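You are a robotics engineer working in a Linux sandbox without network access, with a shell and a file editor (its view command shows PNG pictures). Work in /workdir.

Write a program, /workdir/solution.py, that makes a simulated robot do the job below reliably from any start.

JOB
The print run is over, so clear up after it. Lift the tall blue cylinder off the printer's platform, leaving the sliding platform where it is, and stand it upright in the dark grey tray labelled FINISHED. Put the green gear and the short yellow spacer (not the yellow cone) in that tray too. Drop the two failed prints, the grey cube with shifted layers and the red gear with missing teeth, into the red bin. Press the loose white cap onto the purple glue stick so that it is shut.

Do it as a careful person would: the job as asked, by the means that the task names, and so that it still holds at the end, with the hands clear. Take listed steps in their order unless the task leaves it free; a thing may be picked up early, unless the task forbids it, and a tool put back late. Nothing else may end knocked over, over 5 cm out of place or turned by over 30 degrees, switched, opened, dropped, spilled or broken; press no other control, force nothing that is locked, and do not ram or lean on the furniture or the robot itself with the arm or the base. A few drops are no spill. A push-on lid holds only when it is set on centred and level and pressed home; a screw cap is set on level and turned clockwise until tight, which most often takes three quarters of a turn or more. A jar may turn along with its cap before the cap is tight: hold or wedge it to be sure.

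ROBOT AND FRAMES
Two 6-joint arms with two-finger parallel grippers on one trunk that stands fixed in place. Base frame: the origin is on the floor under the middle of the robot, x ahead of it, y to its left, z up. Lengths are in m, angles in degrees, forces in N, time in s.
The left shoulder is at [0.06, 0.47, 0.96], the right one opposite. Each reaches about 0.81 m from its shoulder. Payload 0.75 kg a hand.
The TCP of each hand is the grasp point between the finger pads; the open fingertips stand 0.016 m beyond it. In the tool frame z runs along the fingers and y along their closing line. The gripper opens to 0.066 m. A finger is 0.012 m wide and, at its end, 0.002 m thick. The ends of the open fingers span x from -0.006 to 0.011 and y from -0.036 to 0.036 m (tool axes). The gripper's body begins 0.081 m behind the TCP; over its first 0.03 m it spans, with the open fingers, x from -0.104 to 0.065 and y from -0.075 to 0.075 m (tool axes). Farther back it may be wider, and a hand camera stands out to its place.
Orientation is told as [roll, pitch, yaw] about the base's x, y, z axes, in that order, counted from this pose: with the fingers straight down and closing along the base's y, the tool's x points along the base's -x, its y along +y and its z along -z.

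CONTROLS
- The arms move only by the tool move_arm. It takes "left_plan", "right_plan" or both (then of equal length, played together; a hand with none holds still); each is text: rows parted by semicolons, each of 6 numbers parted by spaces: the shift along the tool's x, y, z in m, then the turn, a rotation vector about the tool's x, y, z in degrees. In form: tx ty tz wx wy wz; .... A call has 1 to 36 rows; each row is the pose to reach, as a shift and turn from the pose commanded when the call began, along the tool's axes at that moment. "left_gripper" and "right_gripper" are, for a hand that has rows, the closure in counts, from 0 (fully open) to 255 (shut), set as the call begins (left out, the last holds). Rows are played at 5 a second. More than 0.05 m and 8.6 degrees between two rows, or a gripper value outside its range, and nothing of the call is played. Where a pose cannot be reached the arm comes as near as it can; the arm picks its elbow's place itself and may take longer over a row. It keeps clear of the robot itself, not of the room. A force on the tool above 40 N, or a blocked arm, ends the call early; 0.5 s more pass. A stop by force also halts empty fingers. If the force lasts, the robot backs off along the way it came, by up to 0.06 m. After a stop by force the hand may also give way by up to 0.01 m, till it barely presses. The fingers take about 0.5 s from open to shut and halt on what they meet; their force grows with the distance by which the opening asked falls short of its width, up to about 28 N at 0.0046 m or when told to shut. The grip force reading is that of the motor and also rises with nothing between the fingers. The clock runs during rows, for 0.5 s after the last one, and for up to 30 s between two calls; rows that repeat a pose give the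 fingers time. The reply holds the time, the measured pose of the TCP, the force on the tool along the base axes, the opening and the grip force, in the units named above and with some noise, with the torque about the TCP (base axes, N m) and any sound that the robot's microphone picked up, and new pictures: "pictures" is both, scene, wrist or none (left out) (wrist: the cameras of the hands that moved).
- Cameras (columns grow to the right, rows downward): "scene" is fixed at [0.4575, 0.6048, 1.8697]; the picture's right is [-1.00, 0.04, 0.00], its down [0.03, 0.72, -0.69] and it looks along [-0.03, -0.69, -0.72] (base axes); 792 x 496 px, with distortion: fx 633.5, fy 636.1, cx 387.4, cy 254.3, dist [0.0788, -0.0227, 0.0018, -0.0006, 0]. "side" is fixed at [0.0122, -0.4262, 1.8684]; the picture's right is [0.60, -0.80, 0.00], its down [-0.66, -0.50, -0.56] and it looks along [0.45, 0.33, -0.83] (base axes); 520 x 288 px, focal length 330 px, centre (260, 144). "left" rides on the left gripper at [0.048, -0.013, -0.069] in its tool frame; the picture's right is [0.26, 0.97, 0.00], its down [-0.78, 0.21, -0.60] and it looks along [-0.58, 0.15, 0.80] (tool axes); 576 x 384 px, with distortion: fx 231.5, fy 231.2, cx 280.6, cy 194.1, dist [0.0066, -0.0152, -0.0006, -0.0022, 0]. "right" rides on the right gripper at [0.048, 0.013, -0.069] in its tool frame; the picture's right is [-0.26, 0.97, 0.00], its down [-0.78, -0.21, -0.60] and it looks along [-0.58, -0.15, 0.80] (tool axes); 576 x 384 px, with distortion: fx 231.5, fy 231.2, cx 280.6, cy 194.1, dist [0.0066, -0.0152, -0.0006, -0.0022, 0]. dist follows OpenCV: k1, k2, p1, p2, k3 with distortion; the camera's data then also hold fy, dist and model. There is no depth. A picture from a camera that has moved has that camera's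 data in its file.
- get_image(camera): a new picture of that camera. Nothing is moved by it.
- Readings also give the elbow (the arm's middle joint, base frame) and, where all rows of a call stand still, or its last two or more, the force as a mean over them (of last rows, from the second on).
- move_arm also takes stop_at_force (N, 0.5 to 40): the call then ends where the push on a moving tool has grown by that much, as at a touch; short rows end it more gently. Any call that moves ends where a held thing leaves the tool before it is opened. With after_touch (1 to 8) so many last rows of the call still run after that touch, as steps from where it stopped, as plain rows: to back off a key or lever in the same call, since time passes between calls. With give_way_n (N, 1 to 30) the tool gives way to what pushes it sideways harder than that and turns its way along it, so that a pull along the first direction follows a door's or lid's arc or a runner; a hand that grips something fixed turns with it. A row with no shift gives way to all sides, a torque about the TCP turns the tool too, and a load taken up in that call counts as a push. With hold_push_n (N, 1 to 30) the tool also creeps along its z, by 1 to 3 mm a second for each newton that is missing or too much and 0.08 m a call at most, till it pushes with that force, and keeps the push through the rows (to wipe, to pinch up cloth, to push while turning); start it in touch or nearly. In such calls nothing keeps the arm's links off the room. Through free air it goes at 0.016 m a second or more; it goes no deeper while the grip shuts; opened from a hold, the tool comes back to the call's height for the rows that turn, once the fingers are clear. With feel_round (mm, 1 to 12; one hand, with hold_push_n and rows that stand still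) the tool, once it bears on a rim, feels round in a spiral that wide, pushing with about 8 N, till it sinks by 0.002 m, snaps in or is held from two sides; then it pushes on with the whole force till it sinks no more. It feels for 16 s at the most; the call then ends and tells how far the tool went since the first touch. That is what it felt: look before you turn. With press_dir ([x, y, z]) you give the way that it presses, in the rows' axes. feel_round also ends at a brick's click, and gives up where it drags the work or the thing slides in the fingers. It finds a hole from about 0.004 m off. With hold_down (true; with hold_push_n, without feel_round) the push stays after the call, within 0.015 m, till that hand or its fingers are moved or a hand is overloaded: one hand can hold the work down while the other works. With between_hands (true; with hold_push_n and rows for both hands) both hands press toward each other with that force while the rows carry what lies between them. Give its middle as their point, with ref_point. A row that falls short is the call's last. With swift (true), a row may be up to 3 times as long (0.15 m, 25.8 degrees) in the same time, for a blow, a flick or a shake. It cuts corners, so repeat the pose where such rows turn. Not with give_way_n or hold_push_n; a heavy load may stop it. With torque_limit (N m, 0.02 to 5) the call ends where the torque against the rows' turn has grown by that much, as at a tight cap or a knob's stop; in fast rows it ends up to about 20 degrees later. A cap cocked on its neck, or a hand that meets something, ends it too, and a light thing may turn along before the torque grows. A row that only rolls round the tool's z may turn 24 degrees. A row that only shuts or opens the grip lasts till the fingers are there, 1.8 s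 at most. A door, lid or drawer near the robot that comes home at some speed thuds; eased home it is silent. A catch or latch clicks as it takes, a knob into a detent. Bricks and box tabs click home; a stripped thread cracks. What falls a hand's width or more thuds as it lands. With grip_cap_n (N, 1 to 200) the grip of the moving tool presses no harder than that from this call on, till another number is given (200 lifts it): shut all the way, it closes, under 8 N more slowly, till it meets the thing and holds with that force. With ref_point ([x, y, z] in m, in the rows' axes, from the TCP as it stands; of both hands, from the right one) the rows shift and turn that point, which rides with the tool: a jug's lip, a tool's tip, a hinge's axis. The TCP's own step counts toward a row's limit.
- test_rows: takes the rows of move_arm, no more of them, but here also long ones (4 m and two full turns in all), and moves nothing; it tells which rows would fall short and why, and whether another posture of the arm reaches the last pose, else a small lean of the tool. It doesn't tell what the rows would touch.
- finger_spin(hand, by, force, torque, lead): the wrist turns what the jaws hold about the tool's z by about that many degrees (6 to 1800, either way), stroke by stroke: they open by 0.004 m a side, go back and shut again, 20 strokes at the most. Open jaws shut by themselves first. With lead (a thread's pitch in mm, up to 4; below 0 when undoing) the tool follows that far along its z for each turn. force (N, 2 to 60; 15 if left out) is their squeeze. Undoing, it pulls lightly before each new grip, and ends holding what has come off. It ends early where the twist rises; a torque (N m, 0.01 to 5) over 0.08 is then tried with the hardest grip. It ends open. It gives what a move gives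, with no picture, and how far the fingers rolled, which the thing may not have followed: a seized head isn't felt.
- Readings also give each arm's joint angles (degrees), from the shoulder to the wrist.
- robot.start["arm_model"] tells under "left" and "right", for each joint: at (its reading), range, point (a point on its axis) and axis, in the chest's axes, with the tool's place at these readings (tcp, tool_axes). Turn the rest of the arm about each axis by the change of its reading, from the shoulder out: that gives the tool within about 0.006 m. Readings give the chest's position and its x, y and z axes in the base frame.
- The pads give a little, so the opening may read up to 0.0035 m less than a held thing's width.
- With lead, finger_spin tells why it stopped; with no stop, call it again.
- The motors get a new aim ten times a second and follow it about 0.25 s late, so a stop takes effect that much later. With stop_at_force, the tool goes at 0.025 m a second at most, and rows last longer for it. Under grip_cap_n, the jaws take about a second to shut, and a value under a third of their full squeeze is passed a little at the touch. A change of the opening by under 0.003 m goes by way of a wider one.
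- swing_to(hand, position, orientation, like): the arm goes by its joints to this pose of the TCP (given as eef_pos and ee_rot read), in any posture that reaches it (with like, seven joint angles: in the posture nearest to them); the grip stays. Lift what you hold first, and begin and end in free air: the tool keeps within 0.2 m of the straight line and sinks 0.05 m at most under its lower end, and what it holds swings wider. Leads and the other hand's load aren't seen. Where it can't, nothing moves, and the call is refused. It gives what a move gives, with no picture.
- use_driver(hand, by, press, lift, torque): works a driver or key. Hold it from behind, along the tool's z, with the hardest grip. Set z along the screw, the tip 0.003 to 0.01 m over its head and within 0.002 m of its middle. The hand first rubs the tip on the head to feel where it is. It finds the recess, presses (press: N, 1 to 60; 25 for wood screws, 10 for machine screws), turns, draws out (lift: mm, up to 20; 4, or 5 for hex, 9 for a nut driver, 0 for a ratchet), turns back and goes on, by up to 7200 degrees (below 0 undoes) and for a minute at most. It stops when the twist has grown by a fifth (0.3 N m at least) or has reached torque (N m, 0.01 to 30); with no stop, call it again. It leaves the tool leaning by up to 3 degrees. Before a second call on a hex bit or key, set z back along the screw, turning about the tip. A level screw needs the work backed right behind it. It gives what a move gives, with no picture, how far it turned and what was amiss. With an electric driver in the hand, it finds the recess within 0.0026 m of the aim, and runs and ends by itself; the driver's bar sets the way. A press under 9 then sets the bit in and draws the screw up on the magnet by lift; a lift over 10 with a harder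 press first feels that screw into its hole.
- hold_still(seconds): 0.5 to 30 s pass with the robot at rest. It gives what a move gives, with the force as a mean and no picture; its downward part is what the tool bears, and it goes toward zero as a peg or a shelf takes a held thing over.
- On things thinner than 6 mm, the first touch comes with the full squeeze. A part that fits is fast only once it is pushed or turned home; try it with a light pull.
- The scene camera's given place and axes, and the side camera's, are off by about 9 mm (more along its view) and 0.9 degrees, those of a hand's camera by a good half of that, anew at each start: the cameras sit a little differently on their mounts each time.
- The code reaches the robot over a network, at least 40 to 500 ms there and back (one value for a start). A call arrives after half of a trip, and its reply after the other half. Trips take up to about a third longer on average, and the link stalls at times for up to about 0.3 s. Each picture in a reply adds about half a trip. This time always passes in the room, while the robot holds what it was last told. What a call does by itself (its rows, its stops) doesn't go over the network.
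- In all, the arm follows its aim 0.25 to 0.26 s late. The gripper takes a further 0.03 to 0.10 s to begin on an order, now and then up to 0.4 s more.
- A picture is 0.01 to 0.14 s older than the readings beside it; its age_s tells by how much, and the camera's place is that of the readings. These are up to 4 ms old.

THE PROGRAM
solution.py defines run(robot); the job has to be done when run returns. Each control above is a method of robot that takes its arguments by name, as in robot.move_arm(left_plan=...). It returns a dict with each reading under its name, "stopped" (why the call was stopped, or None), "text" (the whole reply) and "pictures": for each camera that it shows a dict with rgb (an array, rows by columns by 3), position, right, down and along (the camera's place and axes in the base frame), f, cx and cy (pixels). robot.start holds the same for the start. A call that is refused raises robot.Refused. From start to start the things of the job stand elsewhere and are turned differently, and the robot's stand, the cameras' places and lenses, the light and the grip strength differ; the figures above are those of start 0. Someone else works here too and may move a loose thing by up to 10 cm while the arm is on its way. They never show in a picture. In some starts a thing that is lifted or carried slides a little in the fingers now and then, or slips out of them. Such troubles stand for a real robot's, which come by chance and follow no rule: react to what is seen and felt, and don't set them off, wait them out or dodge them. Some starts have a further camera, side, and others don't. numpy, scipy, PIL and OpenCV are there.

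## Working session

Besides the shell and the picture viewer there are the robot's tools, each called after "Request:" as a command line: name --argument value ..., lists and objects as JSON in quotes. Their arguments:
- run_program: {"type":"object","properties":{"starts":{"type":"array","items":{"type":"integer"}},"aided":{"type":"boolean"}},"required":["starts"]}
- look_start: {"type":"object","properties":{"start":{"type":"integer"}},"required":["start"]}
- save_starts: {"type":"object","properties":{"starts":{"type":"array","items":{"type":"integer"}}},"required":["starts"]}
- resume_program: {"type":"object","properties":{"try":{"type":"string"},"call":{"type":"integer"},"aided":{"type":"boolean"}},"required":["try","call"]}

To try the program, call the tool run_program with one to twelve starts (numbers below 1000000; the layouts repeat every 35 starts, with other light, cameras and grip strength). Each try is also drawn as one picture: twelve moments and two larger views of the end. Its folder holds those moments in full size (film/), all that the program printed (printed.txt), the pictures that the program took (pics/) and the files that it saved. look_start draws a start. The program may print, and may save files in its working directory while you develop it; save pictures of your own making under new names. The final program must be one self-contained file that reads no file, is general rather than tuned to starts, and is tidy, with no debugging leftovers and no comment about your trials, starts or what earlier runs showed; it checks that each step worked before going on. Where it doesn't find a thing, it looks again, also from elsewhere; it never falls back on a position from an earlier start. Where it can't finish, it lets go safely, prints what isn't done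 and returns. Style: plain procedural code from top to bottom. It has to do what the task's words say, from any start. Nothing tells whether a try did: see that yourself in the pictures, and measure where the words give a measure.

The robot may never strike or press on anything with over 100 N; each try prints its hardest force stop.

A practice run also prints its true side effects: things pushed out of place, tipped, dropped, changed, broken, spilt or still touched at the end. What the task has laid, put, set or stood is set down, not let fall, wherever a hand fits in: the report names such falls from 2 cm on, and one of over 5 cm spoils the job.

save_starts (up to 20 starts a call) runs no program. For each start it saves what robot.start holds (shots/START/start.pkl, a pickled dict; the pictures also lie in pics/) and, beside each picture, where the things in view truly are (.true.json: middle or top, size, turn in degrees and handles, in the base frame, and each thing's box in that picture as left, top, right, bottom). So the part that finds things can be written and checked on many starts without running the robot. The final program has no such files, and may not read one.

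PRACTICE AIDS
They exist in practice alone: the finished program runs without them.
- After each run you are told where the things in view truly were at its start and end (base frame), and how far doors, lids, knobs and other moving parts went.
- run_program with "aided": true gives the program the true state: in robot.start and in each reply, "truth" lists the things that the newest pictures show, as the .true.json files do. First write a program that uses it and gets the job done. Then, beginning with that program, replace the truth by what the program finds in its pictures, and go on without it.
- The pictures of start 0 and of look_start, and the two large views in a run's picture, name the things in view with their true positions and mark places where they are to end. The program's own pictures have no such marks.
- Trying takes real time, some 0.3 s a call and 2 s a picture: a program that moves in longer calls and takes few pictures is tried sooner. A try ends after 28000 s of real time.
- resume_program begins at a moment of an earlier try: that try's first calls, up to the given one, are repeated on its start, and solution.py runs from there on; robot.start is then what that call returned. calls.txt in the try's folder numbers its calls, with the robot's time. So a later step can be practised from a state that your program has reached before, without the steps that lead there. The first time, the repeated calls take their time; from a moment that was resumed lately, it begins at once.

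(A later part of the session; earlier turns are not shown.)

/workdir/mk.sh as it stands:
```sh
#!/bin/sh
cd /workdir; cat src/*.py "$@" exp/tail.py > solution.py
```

Request:
run_program --starts '[2001,2002,2004,2005,2007,2008,2010,2011,2013,2014,2016,2017]'

```text
start 2001: the program ran to its end; ended at 237 s after 147 calls; force stops 0; side effects: none; picture: runs/027_start2001/film.png
truly, at the start (base frame, m): cylinder middle [0.669, -0.232, 1.113], turned 90.0 degrees; finished tray top [0.51, -0.25, 0.944], turned 90.0 degrees; cube with shifted layers middle [0.352, -0.152, 0.952], turned 106.0 degrees; reject bin middle [0.53, 0.01, 1.002], turned 90.0 degrees; gear with missing teeth middle [0.339, 0.031, 0.948], turned -128.0 degrees; gear middle [0.352, -0.257, 0.948], turned -84.0 degrees; spacer middle [0.33, -0.342, 0.952], turned 77.0 degrees; glue stick middle [0.598, 0.241, 0.982], turned -38.0 degrees; finished tray middle [0.51, -0.25, 0.957], turned 90.0 degrees; bench scale tare button middle [0.614, 0.34, 0.959], slid to -0.0 (shut 0.0, open 0.002); cone middle [0.633, 0.585, 0.971], turned 136.0 degrees; glue stick cap middle [0.39, 0.11, 0.954], turned 90.0 degrees; star knob middle [0.633, 0.685, 0.958], turned 116.0 degrees
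truly, at the end (base frame, m): cylinder middle [0.536, -0.194, 1.013], turned 99.0 degrees; finished tray top [0.51, -0.25, 0.944], turned 90.0 degrees; cube with shifted layers middle [0.441, 0.052, 0.957], turned -37.0 degrees; reject bin middle [0.53, 0.01, 1.002], turned 90.0 degrees; gear middle [0.489, -0.267, 0.952], turned -124.0 degrees; spacer middle [0.547, -0.292, 0.956], turned 63.0 degrees; glue stick middle [0.595, 0.24, 0.982], turned -38.0 degrees; finished tray middle [0.51, -0.25, 0.957], turned 90.0 degrees; glue stick cap middle [0.595, 0.24, 1.022], turned 116.0 degrees; bench scale tare button middle [0.614, 0.34, 0.959], slid to -0.0 (shut 0.0, open 0.002); cone middle [0.633, 0.585, 0.971], turned 136.0 degrees
truly, parts that move: bench scale tare button slides from 0 (shut) to 2 (open) mm: -0 at the start, -0 to -0 on the way, -0 at the end; print platform slides from 0 (shut) to 160 (open) mm: 0 at the start, 0 to 0 on the way, 0 at the end; printer stop key slides from 0 (shut) to 3 (open) mm: -0 at the start, -0 to -0 on the way, -0 at the end; printer heat key slides from 0 (shut) to 3 (open) mm: -0 at the start, -0 to -0 on the way, -0 at the end; printer print key slides from 0 (shut) to 3 (open) mm: -0 at the start, -0 to -0 on the way, -0 at the end; printer park key slides from 0 (shut) to 3 (open) mm: -0 at the start, -0 to -0 on the way, -0 at the end; upright cable chain slides from -2 (shut) to 168 (open) mm: 0.2 at the start, 0.2 to 0.2 on the way, 0.2 at the end; print head slides from -5 (shut) to 125 (open) mm: -0 at the start, -0 to -0 on the way, -0 at the end
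All done.

start 2002: the program ran to its end; ended at 284 s after 170 calls; force stops 0; side effects: none; picture: runs/027_start2002/film.png
truly, at the start (base frame, m): cylinder middle [0.619, -0.082, 1.113], turned 90.0 degrees; finished tray top [0.46, -0.1, 0.944], turned 90.0 degrees; cube with shifted layers middle [0.422, 0.037, 0.952], turned -139.0 degrees; reject bin middle [0.48, 0.16, 1.002], turned 90.0 degrees; gear with missing teeth middle [0.275, 0.205, 0.948], turned -150.0 degrees; gear middle [0.339, -0.102, 0.948], turned -49.0 degrees; spacer middle [0.264, -0.273, 0.952], turned 79.0 degrees; glue stick middle [0.428, 0.314, 0.982], turned -131.0 degrees; glue stick cap middle [0.34, 0.26, 0.954], turned 90.0 degrees; bench scale tare button middle [0.564, 0.49, 0.959], slid to -0.0 (shut 0.0, open 0.002); cube with shifted layers middle [0.446, 0.184, 0.956], turned -179.0 degrees; bench scale middle [0.65, 0.545, 0.949], turned -90.0 degrees; cone middle [0.583, 0.735, 0.971], turned 136.0 degrees; gear with missing teeth middle [0.52, 0.151, 0.952], turned -96.0 degrees
truly, at the end (base frame, m): cylinder middle [0.485, -0.048, 1.013], turned 100.0 degrees; finished tray top [0.46, -0.1, 0.944], turned 90.0 degrees; cube with shifted layers middle [0.469, 0.126, 0.957], turned -79.0 degrees; reject bin middle [0.48, 0.16, 1.002], turned 90.0 degrees; gear with missing teeth middle [0.413, 0.13, 0.952], turned -143.0 degrees; gear middle [0.439, -0.117, 0.952], turned -89.0 degrees; spacer middle [0.495, -0.145, 0.956], turned 53.0 degrees; glue stick middle [0.426, 0.315, 0.982], turned -131.0 degrees; glue stick cap middle [0.426, 0.315, 1.022], turned 104.0 degrees; bench scale tare button middle [0.564, 0.49, 0.959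], slid to -0.0 (shut 0.0, open 0.002); cube with shifted layers middle [0.446, 0.184, 0.956], turned -179.0 degrees; bench scale middle [0.65, 0.545, 0.949], turned -90.0 degrees; gear with missing teeth middle [0.52, 0.151, 0.952], turned -96.0 degrees
truly, parts that move: bench scale tare button slides from 0 (shut) to 2 (open) mm: -0 at the start, -0 to -0 on the way, -0 at the end; printer print key slides from 0 (shut) to 3 (open) mm: -0 at the start, -0 to -0 on the way, -0 at the end; printer home key slides from 0 (shut) to 3 (open) mm: -0 at the start, -0 to -0 on the way, -0 at the end; printer park key slides from 0 (shut) to 3 (open) mm: -0 at the start, -0 to -0 on the way, -0 at the end; printer stop key slides from 0 (shut) to 3 (open) mm: -0 at the start, -0 to -0 on the way, -0 at the end; printer heat key slides from 0 (shut) to 3 (open) mm: -0 at the start, -0 to -0 on the way, -0 at the end; print platform slides from 0 (shut) to 160 (open) mm: 0 at the start, 0 to 0 on the way, 0 at the end; upright cable chain slides from -2 (shut) to 168 (open) mm: 0.2 at the start, 0.2 to 0.3 on the way, 0.3 at the end
All done.

start 2004: the program ran to its end; ended at 237 s after 157 calls; force stops 0; side effects: none; picture: runs/027_start2004/film.png
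truly, at the start (base frame, m): cylinder middle [0.719, -0.182, 1.113], turned 90.0 degrees; finished tray top [0.56, -0.2, 0.944], turned 90.0 degrees; cube with shifted layers middle [0.446, -0.112, 0.952], turned 121.0 degrees; reject bin middle [0.58, 0.06, 1.002], turned 90.0 degrees; gear with missing teeth middle [0.396, 0.089, 0.948], turned -53.0 degrees; gear middle [0.368, -0.064, 0.948], turned -1.0 degrees; spacer middle [0.379, -0.289, 0.952], turned 86.0 degrees; glue stick middle [0.478, 0.274, 0.982], turned 94.0 degrees; glue stick cap middle [0.44, 0.16, 0.954], turned 90.0 degrees; bench scale tare button middle [0.664, 0.39, 0.959], slid to -0.0 (shut 0.0, open 0.002); finished tray middle [0.56, -0.2, 0.957], turned 90.0 degrees
truly, at the end (base frame, m): cylinder middle [0.579, -0.148, 1.013], turned 98.0 degrees; finished tray top [0.56, -0.2, 0.944], turned 90.0 degrees; cube with shifted layers middle [0.57, 0.028, 0.956], turned 141.0 degrees; reject bin middle [0.58, 0.06, 1.002], turned 90.0 degrees; gear with missing teeth middle [0.513, 0.031, 0.952], turned -71.0 degrees; gear middle [0.536, -0.217, 0.952], turned -43.0 degrees; spacer middle [0.594, -0.231, 0.956], turned 70.0 degrees; glue stick middle [0.476, 0.275, 0.982], turned 95.0 degrees; glue stick cap middle [0.476, 0.275, 1.022], turned 105.0 degrees; bench scale tare button middle [0.664, 0.39, 0.959], slid to -0.0 (shut 0.0, open 0.002); finished tray middle [0.56, -0.2, 0.957], turned 90.0 degrees
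truly, parts that move: bench scale tare button slides from 0 (shut) to 2 (open) mm: -0 at the start, -0 to -0 on the way, -0 at the end; print platform slides from 0 (shut) to 160 (open) mm: 0 at the start, 0 to 0 on the way, -0 at the end; upright cable chain slides from -2 (shut) to 168 (open) mm: 0.2 at the start, 0.2 to 0.2 on the way, 0.2 at the end; printer stop key slides from 0 (shut) to 3 (open) mm: -0 at the start, -0 to -0 on the way, -0 at the end; printer heat key slides from 0 (shut) to 3 (open) mm: -0 at the start, -0 to -0 on the way, -0 at the end; print head slides from -5 (shut) to 125 (open) mm: -0 at the start, -0 to -0 on the way, -0 at the end; printer park key slides from 0 (shut) to 3 (open) mm: -0 at the start, -0 to -0 on the way, -0 at the end; printer gantry slides from 0 (shut) to 168 (open) mm: 0.5 at the start, 0.5 to 0.6 on the way, 0.6 at the end
All done.

start 2005: the program ran to its end; ended at 890 s after 693 calls; force stops 0; side effects: none; picture: runs/027_start2005/film.png
truly, at the start (base frame, m): cylinder middle [0.719, -0.282, 1.113], turned 90.0 degrees; finished tray top [0.56, -0.3, 0.944], turned 90.0 degrees; cube with shifted layers middle [0.458, -0.151, 0.952], turned -178.0 degrees; reject bin middle [0.58, -0.04, 1.002], turned 90.0 degrees; gear with missing teeth middle [0.391, -0.078, 0.948], turned 96.0 degrees; gear middle [0.375, -0.179, 0.948], turned 93.0 degrees; spacer middle [0.408, -0.37, 0.952], turned -144.0 degrees; glue stick middle [0.656, 0.079, 0.982], turned -130.0 degrees; finished tray middle [0.56, -0.3, 0.957], turned 90.0 degrees; cone middle [0.683, 0.535, 0.971], turned 136.0 degrees
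truly, at the end (base frame, m): cylinder middle [0.584, -0.249, 1.013], turned 95.0 degrees; finished tray top [0.56, -0.3, 0.944], turned 90.0 degrees; cube with shifted layers middle [0.578, -0.074, 0.956], turned -144.0 degrees; reject bin middle [0.58, -0.04, 1.002], turned 90.0 degrees; gear with missing teeth middle [0.513, -0.07, 0.952], turned 88.0 degrees; gear middle [0.538, -0.318, 0.952], turned 54.0 degrees; spacer middle [0.597, -0.341, 0.956], turned -144.0 degrees; glue stick middle [0.631, 0.094, 0.982], turned -130.0 degrees; finished tray middle [0.56, -0.3, 0.957], turned 90.0 degrees
truly, parts that move: bench scale tare button slides from 0 (shut) to 2 (open) mm: -0 at the start, -0 to -0 on the way, -0 at the end; print platform slides from 0 (shut) to 160 (open) mm: 0 at the start, 0 to 0 on the way, -0 at the end; upright cable chain slides from -2 (shut) to 168 (open) mm: 0.2 at the start, 0.2 to 0.3 on the way, 0.3 at the end; printer stop key slides from 0 (shut) to 3 (open) mm: -0 at the start, -0 to -0 on the way, -0 at the end; print head slides from -5 (shut) to 125 (open) mm: -0 at the start, -0 to -0 on the way, -0 at the end; printer heat key slides from 0 (shut) to 3 (open) mm: -0 at the start, -0 to -0 on the way, -0 at the end; printer park key slides from 0 (shut) to 3 (open) mm: -0 at the start, -0 to -0 on the way, -0 at the end; filament feed lever turns from 0 (shut) to 60 (open) degrees: -0 at the start, -0 to -0 on the way, -0 at the end
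Not done, or not confirmed: cap to the stick

start 2007: the program ran to its end; ended at 240 s after 143 calls; force stops 0; side effects: none; picture: runs/027_start2007/film.png
truly, at the start (base frame, m): cylinder middle [0.669, -0.132, 1.113], turned 90.0 degrees; finished tray top [0.51, -0.15, 0.944], turned 90.0 degrees; cube with shifted layers middle [0.36, -0.001, 0.952], turned -63.0 degrees; reject bin middle [0.53, 0.11, 1.002], turned 90.0 degrees; gear with missing teeth middle [0.344, 0.113, 0.948], turned 6.0 degrees; gear middle [0.322, -0.155, 0.948], turned -87.0 degrees; spacer middle [0.343, -0.218, 0.952], turned -164.0 degrees; glue stick middle [0.449, 0.287, 0.982], turned 13.0 degrees; glue stick cap middle [0.39, 0.21, 0.954], turned 90.0 degrees; bench scale tare button middle [0.614, 0.44, 0.959], slid to -0.0 (shut 0.0, open 0.002); finished tray middle [0.51, -0.15, 0.957], turned 90.0 degrees; cube with shifted layers middle [0.496, 0.134, 0.956], turned -179.0 degrees; cone middle [0.633, 0.685, 0.971], turned 136.0 degrees
truly, at the end (base frame, m): cylinder middle [0.532, -0.094, 1.013], turned 98.0 degrees; finished tray top [0.51, -0.15, 0.944], turned 90.0 degrees; cube with shifted layers middle [0.55, 0.068, 0.958], turned 156.0 degrees; reject bin middle [0.53, 0.11, 1.002], turned 90.0 degrees; gear with missing teeth middle [0.46, 0.087, 0.952], turned 15.0 degrees; gear middle [0.487, -0.167, 0.952], turned -154.0 degrees; spacer middle [0.543, -0.191, 0.956], turned 159.0 degrees; glue stick middle [0.449, 0.287, 0.982], turned 13.0 degrees; glue stick cap middle [0.449, 0.287, 1.022], turned 103.0 degrees; bench scale tare button middle [0.614, 0.44, 0.959], slid to -0.0 (shut 0.0, open 0.002); cube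 with shifted layers middle [0.496, 0.134, 0.956], turned -179.0 degrees
truly, parts that move: bench scale tare button slides from 0 (shut) to 2 (open) mm: -0 at the start, -0 to -0 on the way, -0 at the end; printer print key slides from 0 (shut) to 3 (open) mm: -0 at the start, -0 to -0 on the way, -0 at the end; printer home key slides from 0 (shut) to 3 (open) mm: -0 at the start, -0 to -0 on the way, -0 at the end; print platform slides from 0 (shut) to 160 (open) mm: 0 at the start, 0 to 0 on the way, -0 at the end; printer stop key slides from 0 (shut) to 3 (open) mm: -0 at the start, -0 to -0 on the way, -0 at the end; printer heat key slides from 0 (shut) to 3 (open) mm: -0 at the start, -0 to -0 on the way, -0 at the end; upright cable chain slides from -2 (shut) to 168 (open) mm: 0.2 at the start, 0.2 to 0.2 on the way, 0.2 at the end; print head slides from -5 (shut) to 125 (open) mm: -0 at the start, -0 to -0 on the way, -0 at the end
All done.

start 2008: the program ran to its end; ended at 271 s after 145 calls; force stops 0; side effects: none; picture: runs/027_start2008/film.png
truly, at the start (base frame, m): cylinder middle [0.669, -0.232, 1.113], turned 90.0 degrees; finished tray top [0.51, -0.25, 0.944], turned 90.0 degrees; cube with shifted layers middle [0.383, -0.137, 0.952], turned -146.0 degrees; reject bin middle [0.53, 0.01, 1.002], turned 90.0 degrees; gear with missing teeth middle [0.345, -0.023, 0.948], turned 143.0 degrees; gear middle [0.379, -0.232, 0.948], turned -3.0 degrees; spacer middle [0.388, -0.3, 0.952], turned 72.0 degrees; glue stick middle [0.454, 0.209, 0.982], turned -168.0 degrees; finished tray middle [0.51, -0.25, 0.957], turned 90.0 degrees; bench scale tare button middle [0.614, 0.34, 0.959], slid to -0.0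 (shut 0.0, open 0.002); cone middle [0.633, 0.585, 0.971], turned 136.0 degrees; glue stick cap middle [0.39, 0.11, 0.954], turned 90.0 degrees; star knob middle [0.633, 0.685, 0.958], turned 116.0 degrees
truly, at the end (base frame, m): cylinder middle [0.53, -0.2, 1.013], turned 100.0 degrees; finished tray top [0.51, -0.25, 0.944], turned 90.0 degrees; cube with shifted layers middle [0.512, -0.03, 0.957], turned 178.0 degrees; reject bin middle [0.53, 0.01, 1.002], turned 90.0 degrees; gear with missing teeth middle [0.462, -0.022, 0.952], turned 134.0 degrees; gear middle [0.487, -0.266, 0.952], turned -51.0 degrees; spacer middle [0.547, -0.282, 0.956], turned 54.0 degrees; glue stick middle [0.452, 0.21, 0.982], turned -167.0 degrees; glue stick cap middle [0.452, 0.21, 1.022], turned 109.0 degrees; finished tray middle [0.51, -0.25, 0.957], turned 90.0 degrees; bench scale tare button middle [0.614, 0.34, 0.959], slid to -0.0 (shut 0.0, open 0.002); cone middle [0.633, 0.585, 0.971], turned 136.0 degrees
truly, parts that move: bench scale tare button slides from 0 (shut) to 2 (open) mm: -0 at the start, -0 to -0 on the way, -0 at the end; print platform slides from 0 (shut) to 160 (open) mm: 0 at the start, 0 to 0 on the way, 0 at the end; printer stop key slides from 0 (shut) to 3 (open) mm: -0 at the start, -0 to -0 on the way, -0 at the end; printer heat key slides from 0 (shut) to 3 (open) mm: -0 at the start, -0 to -0 on the way, -0 at the end; upright cable chain slides from -2 (shut) to 168 (open) mm: 0.2 at the start, 0.2 to 0.2 on the way, 0.2 at the end; print head slides from -5 (shut) to 125 (open) mm: -0 at the start, -0 to -0 on the way, -0 at the end; filament feed lever turns from 0 (shut) to 60 (open) degrees: -0 at the start, -0 to -0 on the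 way, -0 at the end; printer gantry slides from 0 (shut) to 168 (open) mm: 0.5 at the start, 0.5 to 0.6 on the way, 0.6 at the end
All done.

start 2010: the program ran to its end; ended at 293 s after 149 calls; force stops 0; side effects: none; picture: runs/027_start2010/film.png
truly, at the start (base frame, m): cylinder middle [0.619, -0.332, 1.113], turned 90.0 degrees; finished tray top [0.453, -0.384, 0.944], turned 93.0 degrees; cube with shifted layers middle [0.287, -0.234, 0.952], turned -38.0 degrees; reject bin middle [0.48, -0.09, 1.002], turned 90.0 degrees; gear with missing teeth middle [0.277, -0.114, 0.948], turned -133.0 degrees; gear middle [0.297, -0.394, 0.948], turned -38.0 degrees; spacer middle [0.376, -0.536, 0.952], turned -163.0 degrees; glue stick middle [0.36, 0.129, 0.982], turned -63.0 degrees; finished tray middle [0.453, -0.384, 0.957], turned 93.0 degrees; cone middle [0.583, 0.485, 0.971], turned 136.0 degrees; star knob middle [0.583, 0.585, 0.958], turned 116.0 degrees; print platform middle [0.639, -0.332, 1.036], slid to 0.0 (shut 0.0, open 0.16); sample tray middle [0.615, 0.535, 0.955], turned 87.0 degrees; gear middle [0.645, 0.485, 0.952], turned 162.0 degrees; bench scale tare button middle [0.564, 0.24, 0.959], slid to -0.0 (shut 0.0, open 0.002); test cube middle [0.645, 0.585, 0.956], turned 163.0 degrees
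truly, at the end (base frame, m): cylinder middle [0.472, -0.332, 1.013], turned 93.0 degrees; finished tray top [0.453, -0.384, 0.944], turned 93.0 degrees; cube with shifted layers middle [0.474, -0.049, 0.958], turned 96.0 degrees; reject bin middle [0.48, -0.09, 1.002], turned 90.0 degrees; gear with missing teeth middle [0.413, -0.124, 0.952], turned -147.0 degrees; gear middle [0.433, -0.403, 0.952], turned -25.0 degrees; spacer middle [0.49, -0.424, 0.956], turned -169.0 degrees; glue stick middle [0.359, 0.131, 0.982], turned -64.0 degrees; finished tray middle [0.453, -0.384, 0.957], turned 93.0 degrees; cone middle [0.583, 0.485, 0.971], turned 136.0 degrees; glue stick cap middle [0.359, 0.131, 1.022], turned 99.0 degrees; star knob middle [0.583, 0.585, 0.958], turned 116.0 degrees; print platform middle [0.639, -0.332, 1.036], slid to 0.0 (shut 0.0, open 0.16); sample tray middle [0.615, 0.535, 0.955], turned 87.0 degrees; bench scale tare button middle [0.564, 0.24, 0.959], slid to -0.0 (shut 0.0, open 0.002); gear middle [0.645, 0.485, 0.952], turned 162.0 degrees
truly, parts that move: print platform slides from 0 (shut) to 160 (open) mm: 0 at the start, 0 to 0 on the way, 0 at the end; bench scale tare button slides from 0 (shut) to 2 (open) mm: -0 at the start, -0 to -0 on the way, -0 at the end; printer stop key slides from 0 (shut) to 3 (open) mm: -0 at the start, -0 to -0 on the way, -0 at the end; printer heat key slides from 0 (shut) to 3 (open) mm: -0 at the start, -0 to -0 on the way, -0 at the end; printer print key slides from 0 (shut) to 3 (open) mm: -0 at the start, -0 to -0 on the way, -0 at the end; printer home key slides from 0 (shut) to 3 (open) mm: -0 at the start, -0 to -0 on the way, -0 at the end; printer park key slides from 0 (shut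) to 3 (open) mm: -0 at the start, -0 to -0 on the way, -0 at the end; upright cable chain slides from -2 (shut) to 168 (open) mm: 0.2 at the start, 0.2 to 0.2 on the way, 0.2 at the end
All done.

start 2011: the program ran to its end; ended at 254 s after 156 calls; force stops 0; side effects: none; picture: runs/027_start2011/film.png
truly, at the start (base frame, m): cylinder middle [0.619, -0.182, 1.113], turned 90.0 degrees; finished tray top [0.46, -0.2, 0.944], turned 90.0 degrees; cube with shifted layers middle [0.283, -0.036, 0.952], turned 140.0 degrees; reject bin middle [0.48, 0.06, 1.002], turned 90.0 degrees; gear with missing teeth middle [0.307, 0.099, 0.948], turned -88.0 degrees; gear middle [0.28, -0.173, 0.948], turned 3.0 degrees; spacer middle [0.391, -0.369, 0.952], turned 89.0 degrees; glue stick middle [0.287, 0.202, 0.982], turned -152.0 degrees; bench scale tare button middle [0.564, 0.39, 0.959], slid to -0.0 (shut 0.0, open 0.002); glue stick cap middle [0.34, 0.16, 0.954], turned 90.0 degrees; finished tray middle [0.46, -0.2, 0.957], turned 90.0 degrees; cone middle [0.583, 0.635, 0.971], turned 136.0 degrees; bench scale middle [0.65, 0.445, 0.949], turned -90.0 degrees; gear middle [0.645, 0.635, 0.952], turned 162.0 degrees; sample tray middle [0.615, 0.685, 0.955], turned 87.0 degrees; star knob middle [0.583, 0.735, 0.958], turned 116.0 degrees
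truly, at the end (base frame, m): cylinder middle [0.482, -0.148, 1.013], turned 99.0 degrees; finished tray top [0.46, -0.2, 0.944], turned 90.0 degrees; cube with shifted layers middle [0.485, 0.015, 0.956], turned 143.0 degrees; reject bin middle [0.48, 0.06, 1.002], turned 90.0 degrees; gear with missing teeth middle [0.414, 0.029, 0.952], turned -92.0 degrees; gear middle [0.437, -0.216, 0.952], turned -45.0 degrees; spacer middle [0.494, -0.232, 0.956], turned 91.0 degrees; glue stick middle [0.287, 0.202, 0.982], turned -152.0 degrees; glue stick cap middle [0.287, 0.202, 1.022], turned 149.0 degrees; bench scale tare button middle [0.564, 0.39, 0.959], slid to -0.0 (shut 0.0, open 0.002); finished tray middle [0.46, -0.2, 0.957], turned 90.0 degrees; bench scale middle [0.65, 0.445, 0.949], turned -90.0 degrees; gear middle [0.645, 0.635, 0.952], turned 162.0 degrees; sample tray middle [0.615, 0.685, 0.955], turned 87.0 degrees
truly, parts that move: bench scale tare button slides from 0 (shut) to 2 (open) mm: -0 at the start, -0 to -0 on the way, -0 at the end; printer print key slides from 0 (shut) to 3 (open) mm: -0 at the start, -0 to -0 on the way, -0 at the end; printer home key slides from 0 (shut) to 3 (open) mm: -0 at the start, -0 to -0 on the way, -0 at the end; printer park key slides from 0 (shut) to 3 (open) mm: -0 at the start, -0 to -0 on the way, -0 at the end; printer stop key slides from 0 (shut) to 3 (open) mm: -0 at the start, -0 to -0 on the way, -0 at the end; printer power switch turns from -12 (shut) to 12 (open) degrees: 12 at the start, 12 to 12 on the way, 12 at the end; print platform slides from 0 (shut) to 160 (open) mm: 0 at the start, 0 to 0 on the way, 0 at the end; printer heat key slides from 0 (shut) to 3 (open) mm: -0 at the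 start, -0 to -0 on the way, -0 at the end
All done.

start 2013: the program ran to its end; ended at 336 s after 181 calls; force stops 0; side effects: none; picture: runs/027_start2013/film.png
truly, at the start (base frame, m): cylinder middle [0.619, -0.332, 1.113], turned 90.0 degrees; finished tray top [0.46, -0.35, 0.944], turned 90.0 degrees; cube with shifted layers middle [0.292, -0.216, 0.952], turned -166.0 degrees; reject bin middle [0.48, -0.09, 1.002], turned 90.0 degrees; gear with missing teeth middle [0.283, -0.1, 0.948], turned 97.0 degrees; gear middle [0.272, -0.335, 0.948], turned 89.0 degrees; spacer middle [0.392, -0.513, 0.952], turned -160.0 degrees; glue stick middle [0.496, 0.075, 0.982], turned 50.0 degrees; finished tray middle [0.46, -0.35, 0.957], turned 90.0 degrees; cone middle [0.583, 0.485, 0.971], turned 136.0 degrees; star knob middle [0.583, 0.585, 0.958], turned 116.0 degrees; sample tray middle [0.615, 0.535, 0.955], turned 87.0 degrees; print platform middle [0.639, -0.332, 1.036], slid to 0.0 (shut 0.0, open 0.16); gear middle [0.645, 0.485, 0.952], turned 162.0 degrees; test cube middle [0.645, 0.585, 0.956], turned 163.0 degrees; bench scale middle [0.65, 0.295, 0.949], turned -90.0 degrees
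truly, at the end (base frame, m): cylinder middle [0.482, -0.297, 1.013], turned 101.0 degrees; reject bin middle [0.48, -0.09, 1.002], turned 90.0 degrees; gear with missing teeth middle [0.406, -0.121, 0.952], turned 89.0 degrees; gear middle [0.439, -0.368, 0.952], turned 60.0 degrees; spacer middle [0.497, -0.382, 0.956], turned -134.0 degrees; glue stick middle [0.494, 0.077, 0.982], turned 51.0 degrees; finished tray middle [0.46, -0.35, 0.957], turned 90.0 degrees; print platform middle [0.639, -0.332, 1.036], slid to 0.0 (shut 0.0, open 0.16); bench scale tare button middle [0.564, 0.24, 0.959], slid to -0.0 (shut 0.0, open 0.002)
truly, parts that move: print platform slides from 0 (shut) to 160 (open) mm: 0 at the start, 0 to 0 on the way, 0 at the end; bench scale tare button slides from 0 (shut) to 2 (open) mm: -0 at the start, -0 to -0 on the way, -0 at the end; printer stop key slides from 0 (shut) to 3 (open) mm: -0 at the start, -0 to -0 on the way, -0 at the end; printer heat key slides from 0 (shut) to 3 (open) mm: -0 at the start, -0 to -0 on the way, -0 at the end; printer print key slides from 0 (shut) to 3 (open) mm: -0 at the start, -0 to -0 on the way, -0 at the end; printer home key slides from 0 (shut) to 3 (open) mm: -0 at the start, -0 to -0 on the way, -0 at the end; printer park key slides from 0 (shut) to 3 (open) mm: -0 at the start, -0 to -0 on the way, -0 at the end; upright cable chain slides from -2 (shut) to 168 (open) mm: 0.2 at the start, 0.2 to 0.2 on the way, 0.2 at the end
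All done.

start 2014: the program ran to its end; ended at 277 s after 154 calls; force stops 0; side effects: none; picture: runs/027_start2014/film.png
truly, at the start (base frame, m): cylinder middle [0.719, -0.182, 1.113], turned 90.0 degrees; finished tray top [0.523, -0.236, 0.944], turned -95.0 degrees; cube with shifted layers middle [0.557, -0.053, 0.952], turned 115.0 degrees; reject bin middle [0.58, 0.06, 1.002], turned 90.0 degrees; gear with missing teeth middle [0.478, -0.074, 0.948], turned -171.0 degrees; gear middle [0.394, -0.137, 0.948], turned 86.0 degrees; spacer middle [0.408, -0.323, 0.952], turned -62.0 degrees; glue stick middle [0.541, 0.264, 0.982], turned 62.0 degrees; finished tray middle [0.523, -0.236, 0.957], turned -95.0 degrees; glue stick cap middle [0.44, 0.16, 0.954], turned 90.0 degrees; bench scale tare button middle [0.664, 0.39, 0.959], slid to -0.0 (shut 0.0, open 0.002)
truly, at the end (base frame, m): cylinder middle [0.551, -0.189, 1.013], turned 96.0 degrees; finished tray top [0.523, -0.236, 0.944], turned -95.0 degrees; cube with shifted layers middle [0.567, 0.012, 0.957], turned 90.0 degrees; reject bin middle [0.58, 0.06, 1.002], turned 90.0 degrees; gear middle [0.5, -0.251, 0.952], turned 38.0 degrees; spacer middle [0.555, -0.282, 0.956], turned -73.0 degrees; glue stick middle [0.542, 0.264, 0.982], turned 62.0 degrees; glue stick cap middle [0.542, 0.264, 1.022], turned 107.0 degrees; finished tray middle [0.523, -0.236, 0.957], turned -95.0 degrees; bench scale tare button middle [0.664, 0.39, 0.959], slid to -0.0 (shut 0.0, open 0.002)
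truly, parts that move: bench scale tare button slides from 0 (shut) to 2 (open) mm: -0 at the start, -0 to -0 on the way, -0 at the end; print platform slides from 0 (shut) to 160 (open) mm: 0 at the start, 0 to 0 on the way, 0 at the end; upright cable chain slides from -2 (shut) to 168 (open) mm: 0.2 at the start, 0.2 to 0.3 on the way, 0.3 at the end; printer stop key slides from 0 (shut) to 3 (open) mm: -0 at the start, -0 to -0 on the way, -0 at the end; printer heat key slides from 0 (shut) to 3 (open) mm: -0 at the start, -0 to -0 on the way, -0 at the end; print head slides from -5 (shut) to 125 (open) mm: -0 at the start, -0 to -0 on the way, -0 at the end; printer park key slides from 0 (shut) to 3 (open) mm: -0 at the start, -0 to -0 on the way, -0 at the end; filament feed lever turns from 0 (shut) to 60 (open) degrees: -0 at the start, -0 to -0 on the way, -0 at the end
All done.

start 2016: the program ran to its end; ended at 260 s after 159 calls; force stops 0; side effects: none; picture: runs/027_start2016/film.png
truly, at the start (base frame, m): cylinder middle [0.669, -0.232, 1.113], turned 90.0 degrees; finished tray top [0.51, -0.25, 0.944], turned 90.0 degrees; cube with shifted layers middle [0.31, -0.137, 0.952], turned -84.0 degrees; reject bin middle [0.53, 0.01, 1.002], turned 90.0 degrees; gear with missing teeth middle [0.32, 0.038, 0.948], turned 82.0 degrees; gear middle [0.375, -0.259, 0.948], turned 2.0 degrees; spacer middle [0.353, -0.193, 0.952], turned 55.0 degrees; glue stick middle [0.516, 0.124, 0.982], turned -29.0 degrees; finished tray middle [0.51, -0.25, 0.957], turned 90.0 degrees; bench scale tare button middle [0.614, 0.34, 0.959], slid to -0.0 (shut 0.0, open 0.002); cone middle [0.633, 0.585, 0.971], turned 136.0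 degrees; glue stick cap middle [0.39, 0.11, 0.954], turned 90.0 degrees; star knob middle [0.633, 0.685, 0.958], turned 116.0 degrees
truly, at the end (base frame, m): cylinder middle [0.531, -0.195, 1.013], turned 99.0 degrees; finished tray top [0.51, -0.25, 0.944], turned 90.0 degrees; cube with shifted layers middle [0.55, 0.052, 0.956], turned -44.0 degrees; reject bin middle [0.53, 0.01, 1.002], turned 90.0 degrees; gear with missing teeth middle [0.464, -0.02, 0.952], turned 68.0 degrees; gear middle [0.487, -0.266, 0.952], turned -16.0 degrees; spacer middle [0.545, -0.291, 0.956], turned 1.0 degrees; glue stick middle [0.517, 0.124, 0.982], turned -28.0 degrees; finished tray middle [0.51, -0.25, 0.957], turned 90.0 degrees; bench scale tare button middle [0.614, 0.34, 0.959], slid to -0.0 (shut 0.0, open 0.002); cone middle [0.633, 0.585, 0.971], turned 136.0 degrees; glue stick cap middle [0.517, 0.124, 1.022], turned 87.0 degrees
truly, parts that move: bench scale tare button slides from 0 (shut) to 2 (open) mm: -0 at the start, -0 to -0 on the way, -0 at the end; print platform slides from 0 (shut) to 160 (open) mm: 0 at the start, 0 to 0 on the way, 0 at the end; printer stop key slides from 0 (shut) to 3 (open) mm: -0 at the start, -0 to -0 on the way, -0 at the end; printer heat key slides from 0 (shut) to 3 (open) mm: -0 at the start, -0 to -0 on the way, -0 at the end; printer print key slides from 0 (shut) to 3 (open) mm: -0 at the start, -0 to -0 on the way, -0 at the end; upright cable chain slides from -2 (shut) to 168 (open) mm: 0.2 at the start, 0.2 to 0.2 on the way, 0.2 at the end; print head slides from -5 (shut) to 125 (open) mm: -0 at the start, -0 to -0 on the way, -0 at the end; printer gantry slides from 0 (shut) to 168 (open) mm: 0.5 at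 the start, 0.5 to 0.6 on the way, 0.6 at the end
All done.

start 2017: the program ran to its end; ended at 250 s after 149 calls; force stops 0; side effects: none; picture: runs/027_start2017/film.png
truly, at the start (base frame, m): cylinder middle [0.669, -0.132, 1.113], turned 90.0 degrees; finished tray top [0.495, -0.162, 0.944], turned -87.0 degrees; cube with shifted layers middle [0.388, -0.013, 0.952], turned -82.0 degrees; reject bin middle [0.53, 0.11, 1.002], turned 90.0 degrees; gear with missing teeth middle [0.365, 0.129, 0.948], turned 82.0 degrees; gear middle [0.357, -0.135, 0.948], turned -4.0 degrees; spacer middle [0.396, -0.315, 0.952], turned 40.0 degrees; glue stick middle [0.44, 0.33, 0.982], turned 133.0 degrees; glue stick cap middle [0.39, 0.21, 0.954], turned 90.0 degrees; bench scale tare button middle [0.614, 0.44, 0.959], slid to -0.0 (shut 0.0, open 0.002); finished tray middle [0.495, -0.162, 0.957], turned -87.0 degrees; cube with shifted layers middle [0.496, 0.134, 0.956], turned -179.0 degrees; cone middle [0.633, 0.685, 0.971], turned 136.0 degrees
truly, at the end (base frame, m): cylinder middle [0.515, -0.108, 1.013], turned 100.0 degrees; finished tray top [0.495, -0.161, 0.944], turned -87.0 degrees; cube with shifted layers middle [0.583, 0.062, 0.958], turned 151.0 degrees; reject bin middle [0.53, 0.11, 1.002], turned 90.0 degrees; gear with missing teeth middle [0.461, 0.085, 0.952], turned 77.0 degrees; gear middle [0.474, -0.178, 0.952], turned -47.0 degrees; spacer middle [0.532, -0.203, 0.956], turned 36.0 degrees; glue stick middle [0.439, 0.332, 0.982], turned 133.0 degrees; glue stick cap middle [0.439, 0.332, 1.022], turned 107.0 degrees; bench scale tare button middle [0.614, 0.44, 0.959], slid to -0.0 (shut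 0.0, open 0.002); finished tray middle [0.495, -0.161, 0.957], turned -87.0 degrees
truly, parts that move: bench scale tare button slides from 0 (shut) to 2 (open) mm: -0 at the start, -0 to -0 on the way, -0 at the end; printer print key slides from 0 (shut) to 3 (open) mm: -0 at the start, -0 to -0 on the way, -0 at the end; printer home key slides from 0 (shut) to 3 (open) mm: -0 at the start, -0 to -0 on the way, -0 at the end; print platform slides from 0 (shut) to 160 (open) mm: 0 at the start, 0 to 0 on the way, 0 at the end; upright cable chain slides from -2 (shut) to 168 (open) mm: 0.2 at the start, 0.2 to 0.3 on the way, 0.3 at the end; printer stop key slides from 0 (shut) to 3 (open) mm: -0 at the start, -0 to -0 on the way, -0 at the end; printer heat key slides from 0 (shut) to 3 (open) mm: -0 at the start, -0 to -0 on the way, -0 at the end; print head slides from -5 (shut) to 125 (open) mm: -0 at the start, -0 to -0 on the way, -0 at the end
All done.
```

View /workdir/runs/027_start2005/film.png

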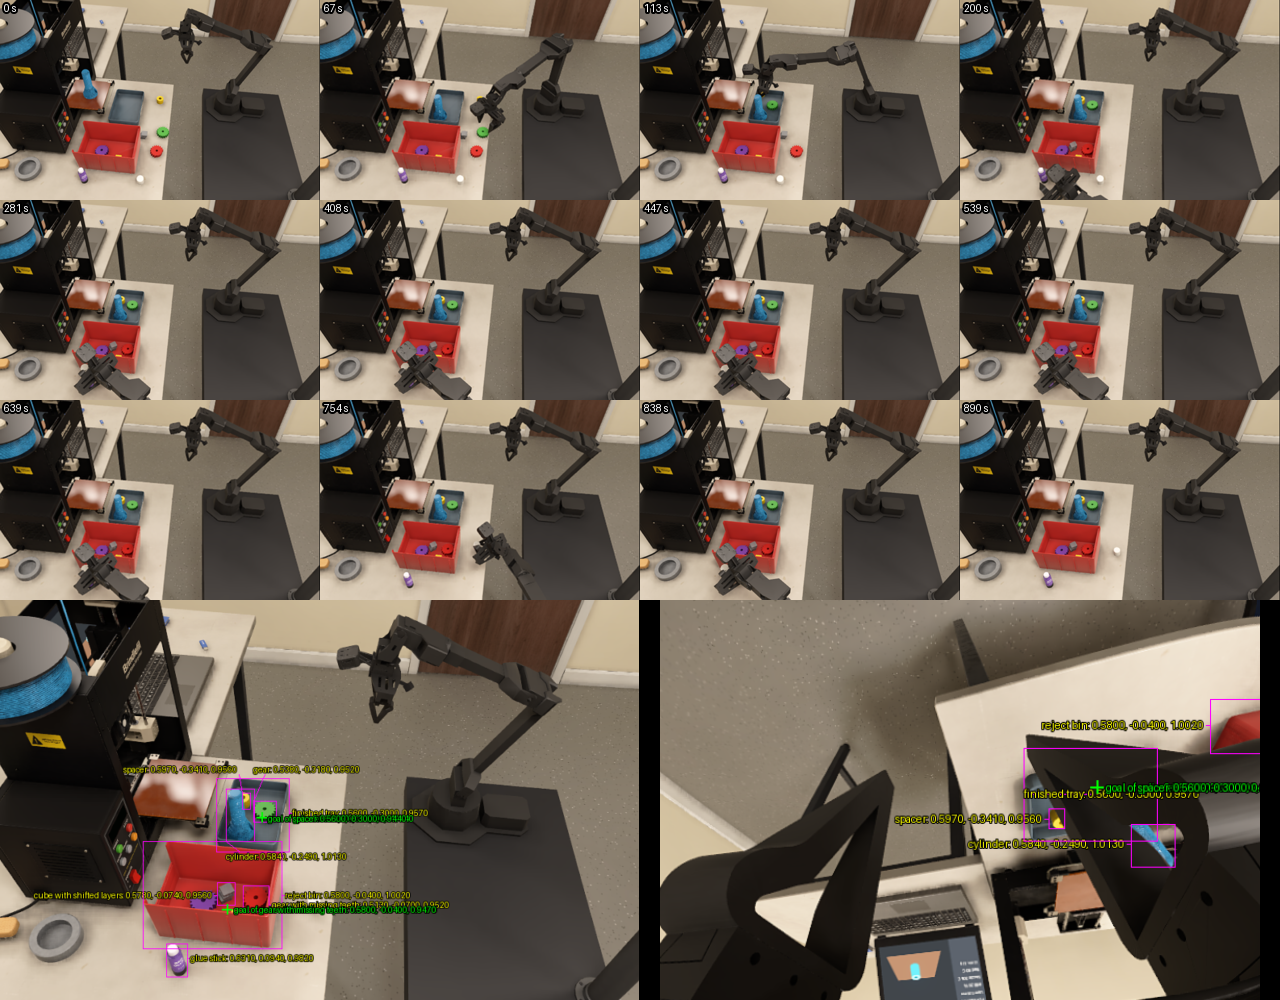

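```bash
cd /workdir && ls runs/027_start2005/pics | grep png | tr '\n' ' ' | sed 's/.png//g' | cut -c400-1300; ./mk.sh
```

```text
ght 136_right 138_right 144_scene 145_side 147_left 150_left 153_left 159_left 161_left 169_left 173_left 175_left 181_left 183_left 187_left 189_left 191_scene 192_side 194_left 196_left 197_scene 198_side 201_left 222_left 223_scene 224_side 226_left 228_left 229_scene 230_side 232_left 244_left 245_scene 246_side 248_left 250_left 252_left 283_left 284_scene 285_side 287_left 289_left 290_scene 291_side 297_left 299_left 308_left 311_left 313_left 319_left 321_left 323_left 325_left 326_scene 327_side 329_left 331_left 332_scene 333_side 335_left 355_left 356_scene 357_side 359_left 361_left 362_scene 363_side 369_left 371_left 372_scene 373_side 375_left 377_left 378_scene 379_side 382_left 384_left 385_scene 386_side 388_left 390_left 391_scene 392_side 394_left 396_left 404_left 408_left 410_left 414_left 417_left 419_left 424_left 427_left 431_left 433_left 435_left 442_left 443_sc
```

Request:
run_program --starts '[2005]' --aided true

```text
start 2005: the program ran to its end; ended at 981 s after 765 calls; force stops 0; side effects: none; picture: runs/028_start2005/film.png
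truly, at the start (base frame, m): cylinder middle [0.719, -0.282, 1.113], turned 90.0 degrees; finished tray top [0.56, -0.3, 0.944], turned 90.0 degrees; cube with shifted layers middle [0.458, -0.151, 0.952], turned -178.0 degrees; reject bin middle [0.58, -0.04, 1.002], turned 90.0 degrees; gear with missing teeth middle [0.391, -0.078, 0.948], turned 96.0 degrees; gear middle [0.375, -0.179, 0.948], turned 93.0 degrees; spacer middle [0.408, -0.37, 0.952], turned -144.0 degrees; glue stick middle [0.656, 0.079, 0.982], turned -130.0 degrees; finished tray middle [0.56, -0.3, 0.957], turned 90.0 degrees; cone middle [0.683, 0.535, 0.971], turned 136.0 degrees
truly, at the end (base frame, m): cylinder middle [0.586, -0.247, 1.013], turned 96.0 degrees; finished tray top [0.56, -0.299, 0.944], turned 90.0 degrees; cube with shifted layers middle [0.622, -0.005, 0.956], turned -24.0 degrees; reject bin middle [0.58, -0.04, 1.002], turned 90.0 degrees; gear with missing teeth middle [0.51, -0.069, 0.952], turned 89.0 degrees; gear middle [0.541, -0.319, 0.952], turned 53.0 degrees; spacer middle [0.597, -0.332, 0.956], turned -157.0 degrees; glue stick middle [0.634, 0.093, 0.982], turned -130.0 degrees; finished tray middle [0.56, -0.299, 0.957], turned 90.0 degrees
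truly, parts that move: bench scale tare button slides from 0 (shut) to 2 (open) mm: -0 at the start, -0 to -0 on the way, -0 at the end; print platform slides from 0 (shut) to 160 (open) mm: 0 at the start, 0 to 0 on the way, -0 at the end; upright cable chain slides from -2 (shut) to 168 (open) mm: 0.2 at the start, 0.2 to 0.2 on the way, 0.2 at the end; printer stop key slides from 0 (shut) to 3 (open) mm: -0 at the start, -0 to -0 on the way, -0 at the end; print head slides from -5 (shut) to 125 (open) mm: -0 at the start, -0 to -0 on the way, -0 at the end; printer heat key slides from 0 (shut) to 3 (open) mm: -0 at the start, -0 to -0 on the way, -0 at the end; printer park key slides from 0 (shut) to 3 (open) mm: -0 at the start, -0 to -0 on the way, -0 at the end; filament feed lever turns from 0 (shut) to 60 (open) degrees: -0 at the start, -0 to -0 on the way, -0 at the end
Not done, or not confirmed: cap to the stick
calls 766 cpu 52 pics 209
```

```bash
cd /workdir && cp old/final_v1.py solution.py; d=$(ls -d runs/*_start2005 | tail -1); echo $d; grep -n 'see_to cap' $d/trace.txt; awk '/== see_to cap/{f=1} f' $d/trace.txt | cut -c1-170 | head -75
```

```text
runs/028_start2005
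144:116  == see_to cap
764:760  see_to cap -> False
116  == see_to cap
116   == search stick
116    == confirm stick
117     travel left True [ 573.  136. 1097.] tilt 40 miss 6 q [-34  28  54   0  60   0]
118     see left want stick OK [-1.6  3.2  0.5] sti 
118    confirm stick -> True
118   search stick -> True
118    plan stick ('table', 'left', 65, 13, 23)
119    gap 53.6 -> 53.9
120    travel left True [ 600.  118. 1019.] tilt 65 miss 1 q [-33  26  85   0   5   1]
121    see left want stick OK [-0.8  2.6  0.5] sti 
122    slide True [ 629.   99. 1003.] miss [ 0.1  0.6 -0.7] 0.1 F [-20.  13.  -2.]
123    see left want stick OK [-0.4  2.1  0.5] sti 
124    slide True [651.  84. 991.] miss [-0.5  1.  -0.4] 0.1 F [-24.  13.  -2.]
125    gap 0.0 -> 24.1
126    slide True [ 650.   85. 1011.] miss [-1.   0.2  3. ] 0.2 F [ -0.   1. -11.]
127    slide True [ 635.   95. 1034.] miss [-0.7 -0.  -3.9] 0.3 F [ 23. -16.  -1.]
128    see left want None   sti load [42.6 -0.  27.7] [-0.8  2.2 -0.2] lean 0.2/0
129   travel left True [ 619.  105. 1030.] tilt 65 miss 2 q [-33  30  76   1  10   0]
130   see left want table MISSING  sti load [42.3 -0.  27.9] [-0.5  1.9 -0.5] lean 0.1/0
131   slide True [ 619.  105. 1002.] miss [-0.7  0.2 -1.1] 0.2 F [ 3. -2.  7.]
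132   slide True [619. 105. 985.] miss [ 1.6 -1.2  5.7] 0.6 F [ 3. -3.  9.]
133   gap 53.6 -> 54.2
134   slide True [ 582.  129. 1016.] miss [ 0.3 -0.9  1.9] 0.3 F [ 20. -11.  -1.]
134   == search stick
134    == confirm stick
135     gap 66.0 -> 66.1
136     travel left True [ 546.  153. 1097.] tilt 40 miss 5 q [-33  20  65   2  56  -1]
137     see left want stick OK [-0.6  2.2  0.5] sti 
137    confirm stick -> True
137   search stick -> True
137    plan cap ('stick', 'left', 50, 14, 21)
138    gap 55.6 -> 56.0
139    travel left True [ 419.  115. 1004.] tilt 50 miss 2 q [-35   7 106 -51  35  70]
140    see left want cap OK [-1.4  4.5  0. ] bin,cap,sti 
141    slide True [430.  88. 980.] miss [0.9 0.6 1.1] 0.4 F [-12.  10.   0.]
142    see left want cap OK [-1.2  4.2  0.1] bin,cap,sti 
143    slide True [437.  68. 962.] miss [-0.3  0.6 -0.2] 0.2 F [-13.  11.   2.]
144    gap 0.0 -> 26.4
145    slide True [437.  68. 983.] miss [-1.6  0.6 -2.5] 0.5 F [ -1.   0. -10.]
146    slide True [ 432.   83. 1011.] miss [-1.7  1.  -4.2] 0.9 F [ 7. -7. -6.]
147    see left want None   bin,cap,sti load [14.4 -0.  18.1] [-0.1  4.8 -0.8] lean 0.9/1
148   travel left True [ 622.  102. 1077.] tilt 50 miss 1 q [-33  35  49   0  47   1]
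149   see left want stick OK [-3.8  2.4  0.6] cap,sti load [14.1 -0.  18. ] [ 0.5  1.5 -0.8] lean 0.3/1
151   slide True [ 619.  103. 1069.] miss [-0.4  0.2  0.7] 0.4 F [ 29. -18.   8.] rel [ -0.4   0.2 107.8] [ -5.    1.  109.5]
152   see left want stick OK [-2.7  2.   0.5] cap,sti load [13.9 -0.  18. ] [-0.1  1.2 -2. ] lean 0.2/1
157   slide True [ 620.  103. 1054.] miss [-0.4 -0.9  2.2] 0.3 F [ 20. -15.   2.] rel [-0.5 -0.9 94.2] [-3.   0.  95.5]
158   slide True [ 620.  103. 1046.] miss [-0.4  1.1  0. ] 0.0 F [ 27. -17.   6.] rel [-0.5  1.1 84. ] [-3.   2.  85.5]
159   slide True [ 620.  103. 1039.] miss [ 1.4 -0.2  6.2] 1.2 F [ 18. -14.  16.] rel [ 1.7 -0.4 83.3] [-2.   1.  83.5]
160   slide True [ 620.  103. 1033.] miss [ 2.  -0.8 12.1] 1.8 F [ 21. -11.  19.] rel [ 2.5 -1.2 83.3] [-1.   1.  83.5]
161   slide True [ 620.  103. 1058.] miss [-0.2 -1.1 -1.1] 0.2 F [-25.  16.  -9.] rel [-0.3 -1.1 94.9] [-3.   0.  95.5]
163   slide True [ 620.  103. 1054.] miss [-0.7 -0.5  0.6] 0.2 F [-2. -1. -8.] rel [-1.1 -0.2 92.6] [-4.   1.  93.5]
164   slide True [ 620.  103. 1046.] miss [ 1.2 -0.5  0.3] 0.2 F [ 4. -3.  7.] rel [ 0.6 -0.3 84.3] [-2.   0.  85.5]
165   slide True [ 620.  103. 1039.] miss [0.2 0.4 7.2] 0.4 F [ 25. -17.   8.] rel [-0.2  0.6 84.3] [-3.   1.  84.5]
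166   slide True [ 620.  103. 1033.] miss [ 1.2 -1.  12.7] 1.7 F [13. -7. 17.] rel [ 1.3 -1.1 83.8] [-3.   1.  84.5]
167   slide True [ 620.  103. 1058.] miss [-0.1 -1.   0. ] 0.1 F [-25.  17.  -9.] rel [-0.6 -0.8 96. ] [-3.   0.  96.5]
168   slide True [ 619.  103. 1054.] miss [-0.3 -0.1 -0.5] 0.4 F [ 28. -17.   6.] rel [-1.6  0.2 91.5] [-4.   1.  92.5]
169   slide True [ 619.  103. 1046.] miss [-0.3 -0.3  0.5] 0.1 F [ 28. -17.   6.] rel [-1.5 -0.2 84.5] [-4.   1.  85.5]
170   slide True [ 619.  103. 1039.] miss [-0.7 -0.2  7.3] 0.5 F [ 26. -15.   7.] rel [-1.7 -0.1 84.4] [-4.   1.  85.5]
171   slide True [ 619.  103. 1033.] miss [ 1.7 -1.1 13. ] 2.0 F [ 2. -1. 11.] rel [ 1.2 -1.3 84.2] [-4.   0.  84.5]
172   slide True [ 619.  103. 1058.] miss [ 2.1 -0.4 -0.1] 0.2 F [-26.  15.  -9.] rel [ 0.8 -0.2 95.9] [-2.   1.  96.5]
173   travel left True [ 620.  103. 1076.] tilt 50 miss 2 q [-33  35  49   0  47   1]
174   see left want stick MISSING [-2.7  2.   0.5] cap load [13.7 -0.1 18. ] [0.6 1.1 0. ] lean 0.2/1
175   see scene want stick MISSING [-2.6  2.1  0.5] bin,cyl,gre,tra 
176   see side want stick MISSING [-2.6  2.   0.5] bin,cyl,gre,tra 
176   == search stick
176    == confirm stick
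177     travel left True [ 599.  246. 1097.] tilt 30 miss 4 q [-20  30  44  -6  77  13]
178     see left want stick OK [-2.2  1.8  0.6] cap,sti load [13.6 -0.1 18.4] [ 0.5 -0.1 -0.3] lean 20.3/20
178    confirm stick -> True
178   search stick -> True
179   travel left True [ 620.  103. 1076.] tilt 50 miss 1 q [-33  35  50   0  46   1]
180   see left want stick OK [-3.6  2.4  0.6] cap,sti load [13.5 -0.1 18.3] [ 1.6  0.1 -0.5] lean 0.2/0
182   slide True [ 619.  104. 1069.] miss [-0.3 -0.4  1.1] 0.2 F [ 6. -2.  8.] rel [ -0.3  -0.3 108.1] [ -5.    1.  109.5]
183   see left want stick OK [-3.   2.2  0.6] cap,sti load [13.5 -0.1 18.2] [ 0.4  1.1 -1.3] lean 0.1/1
```

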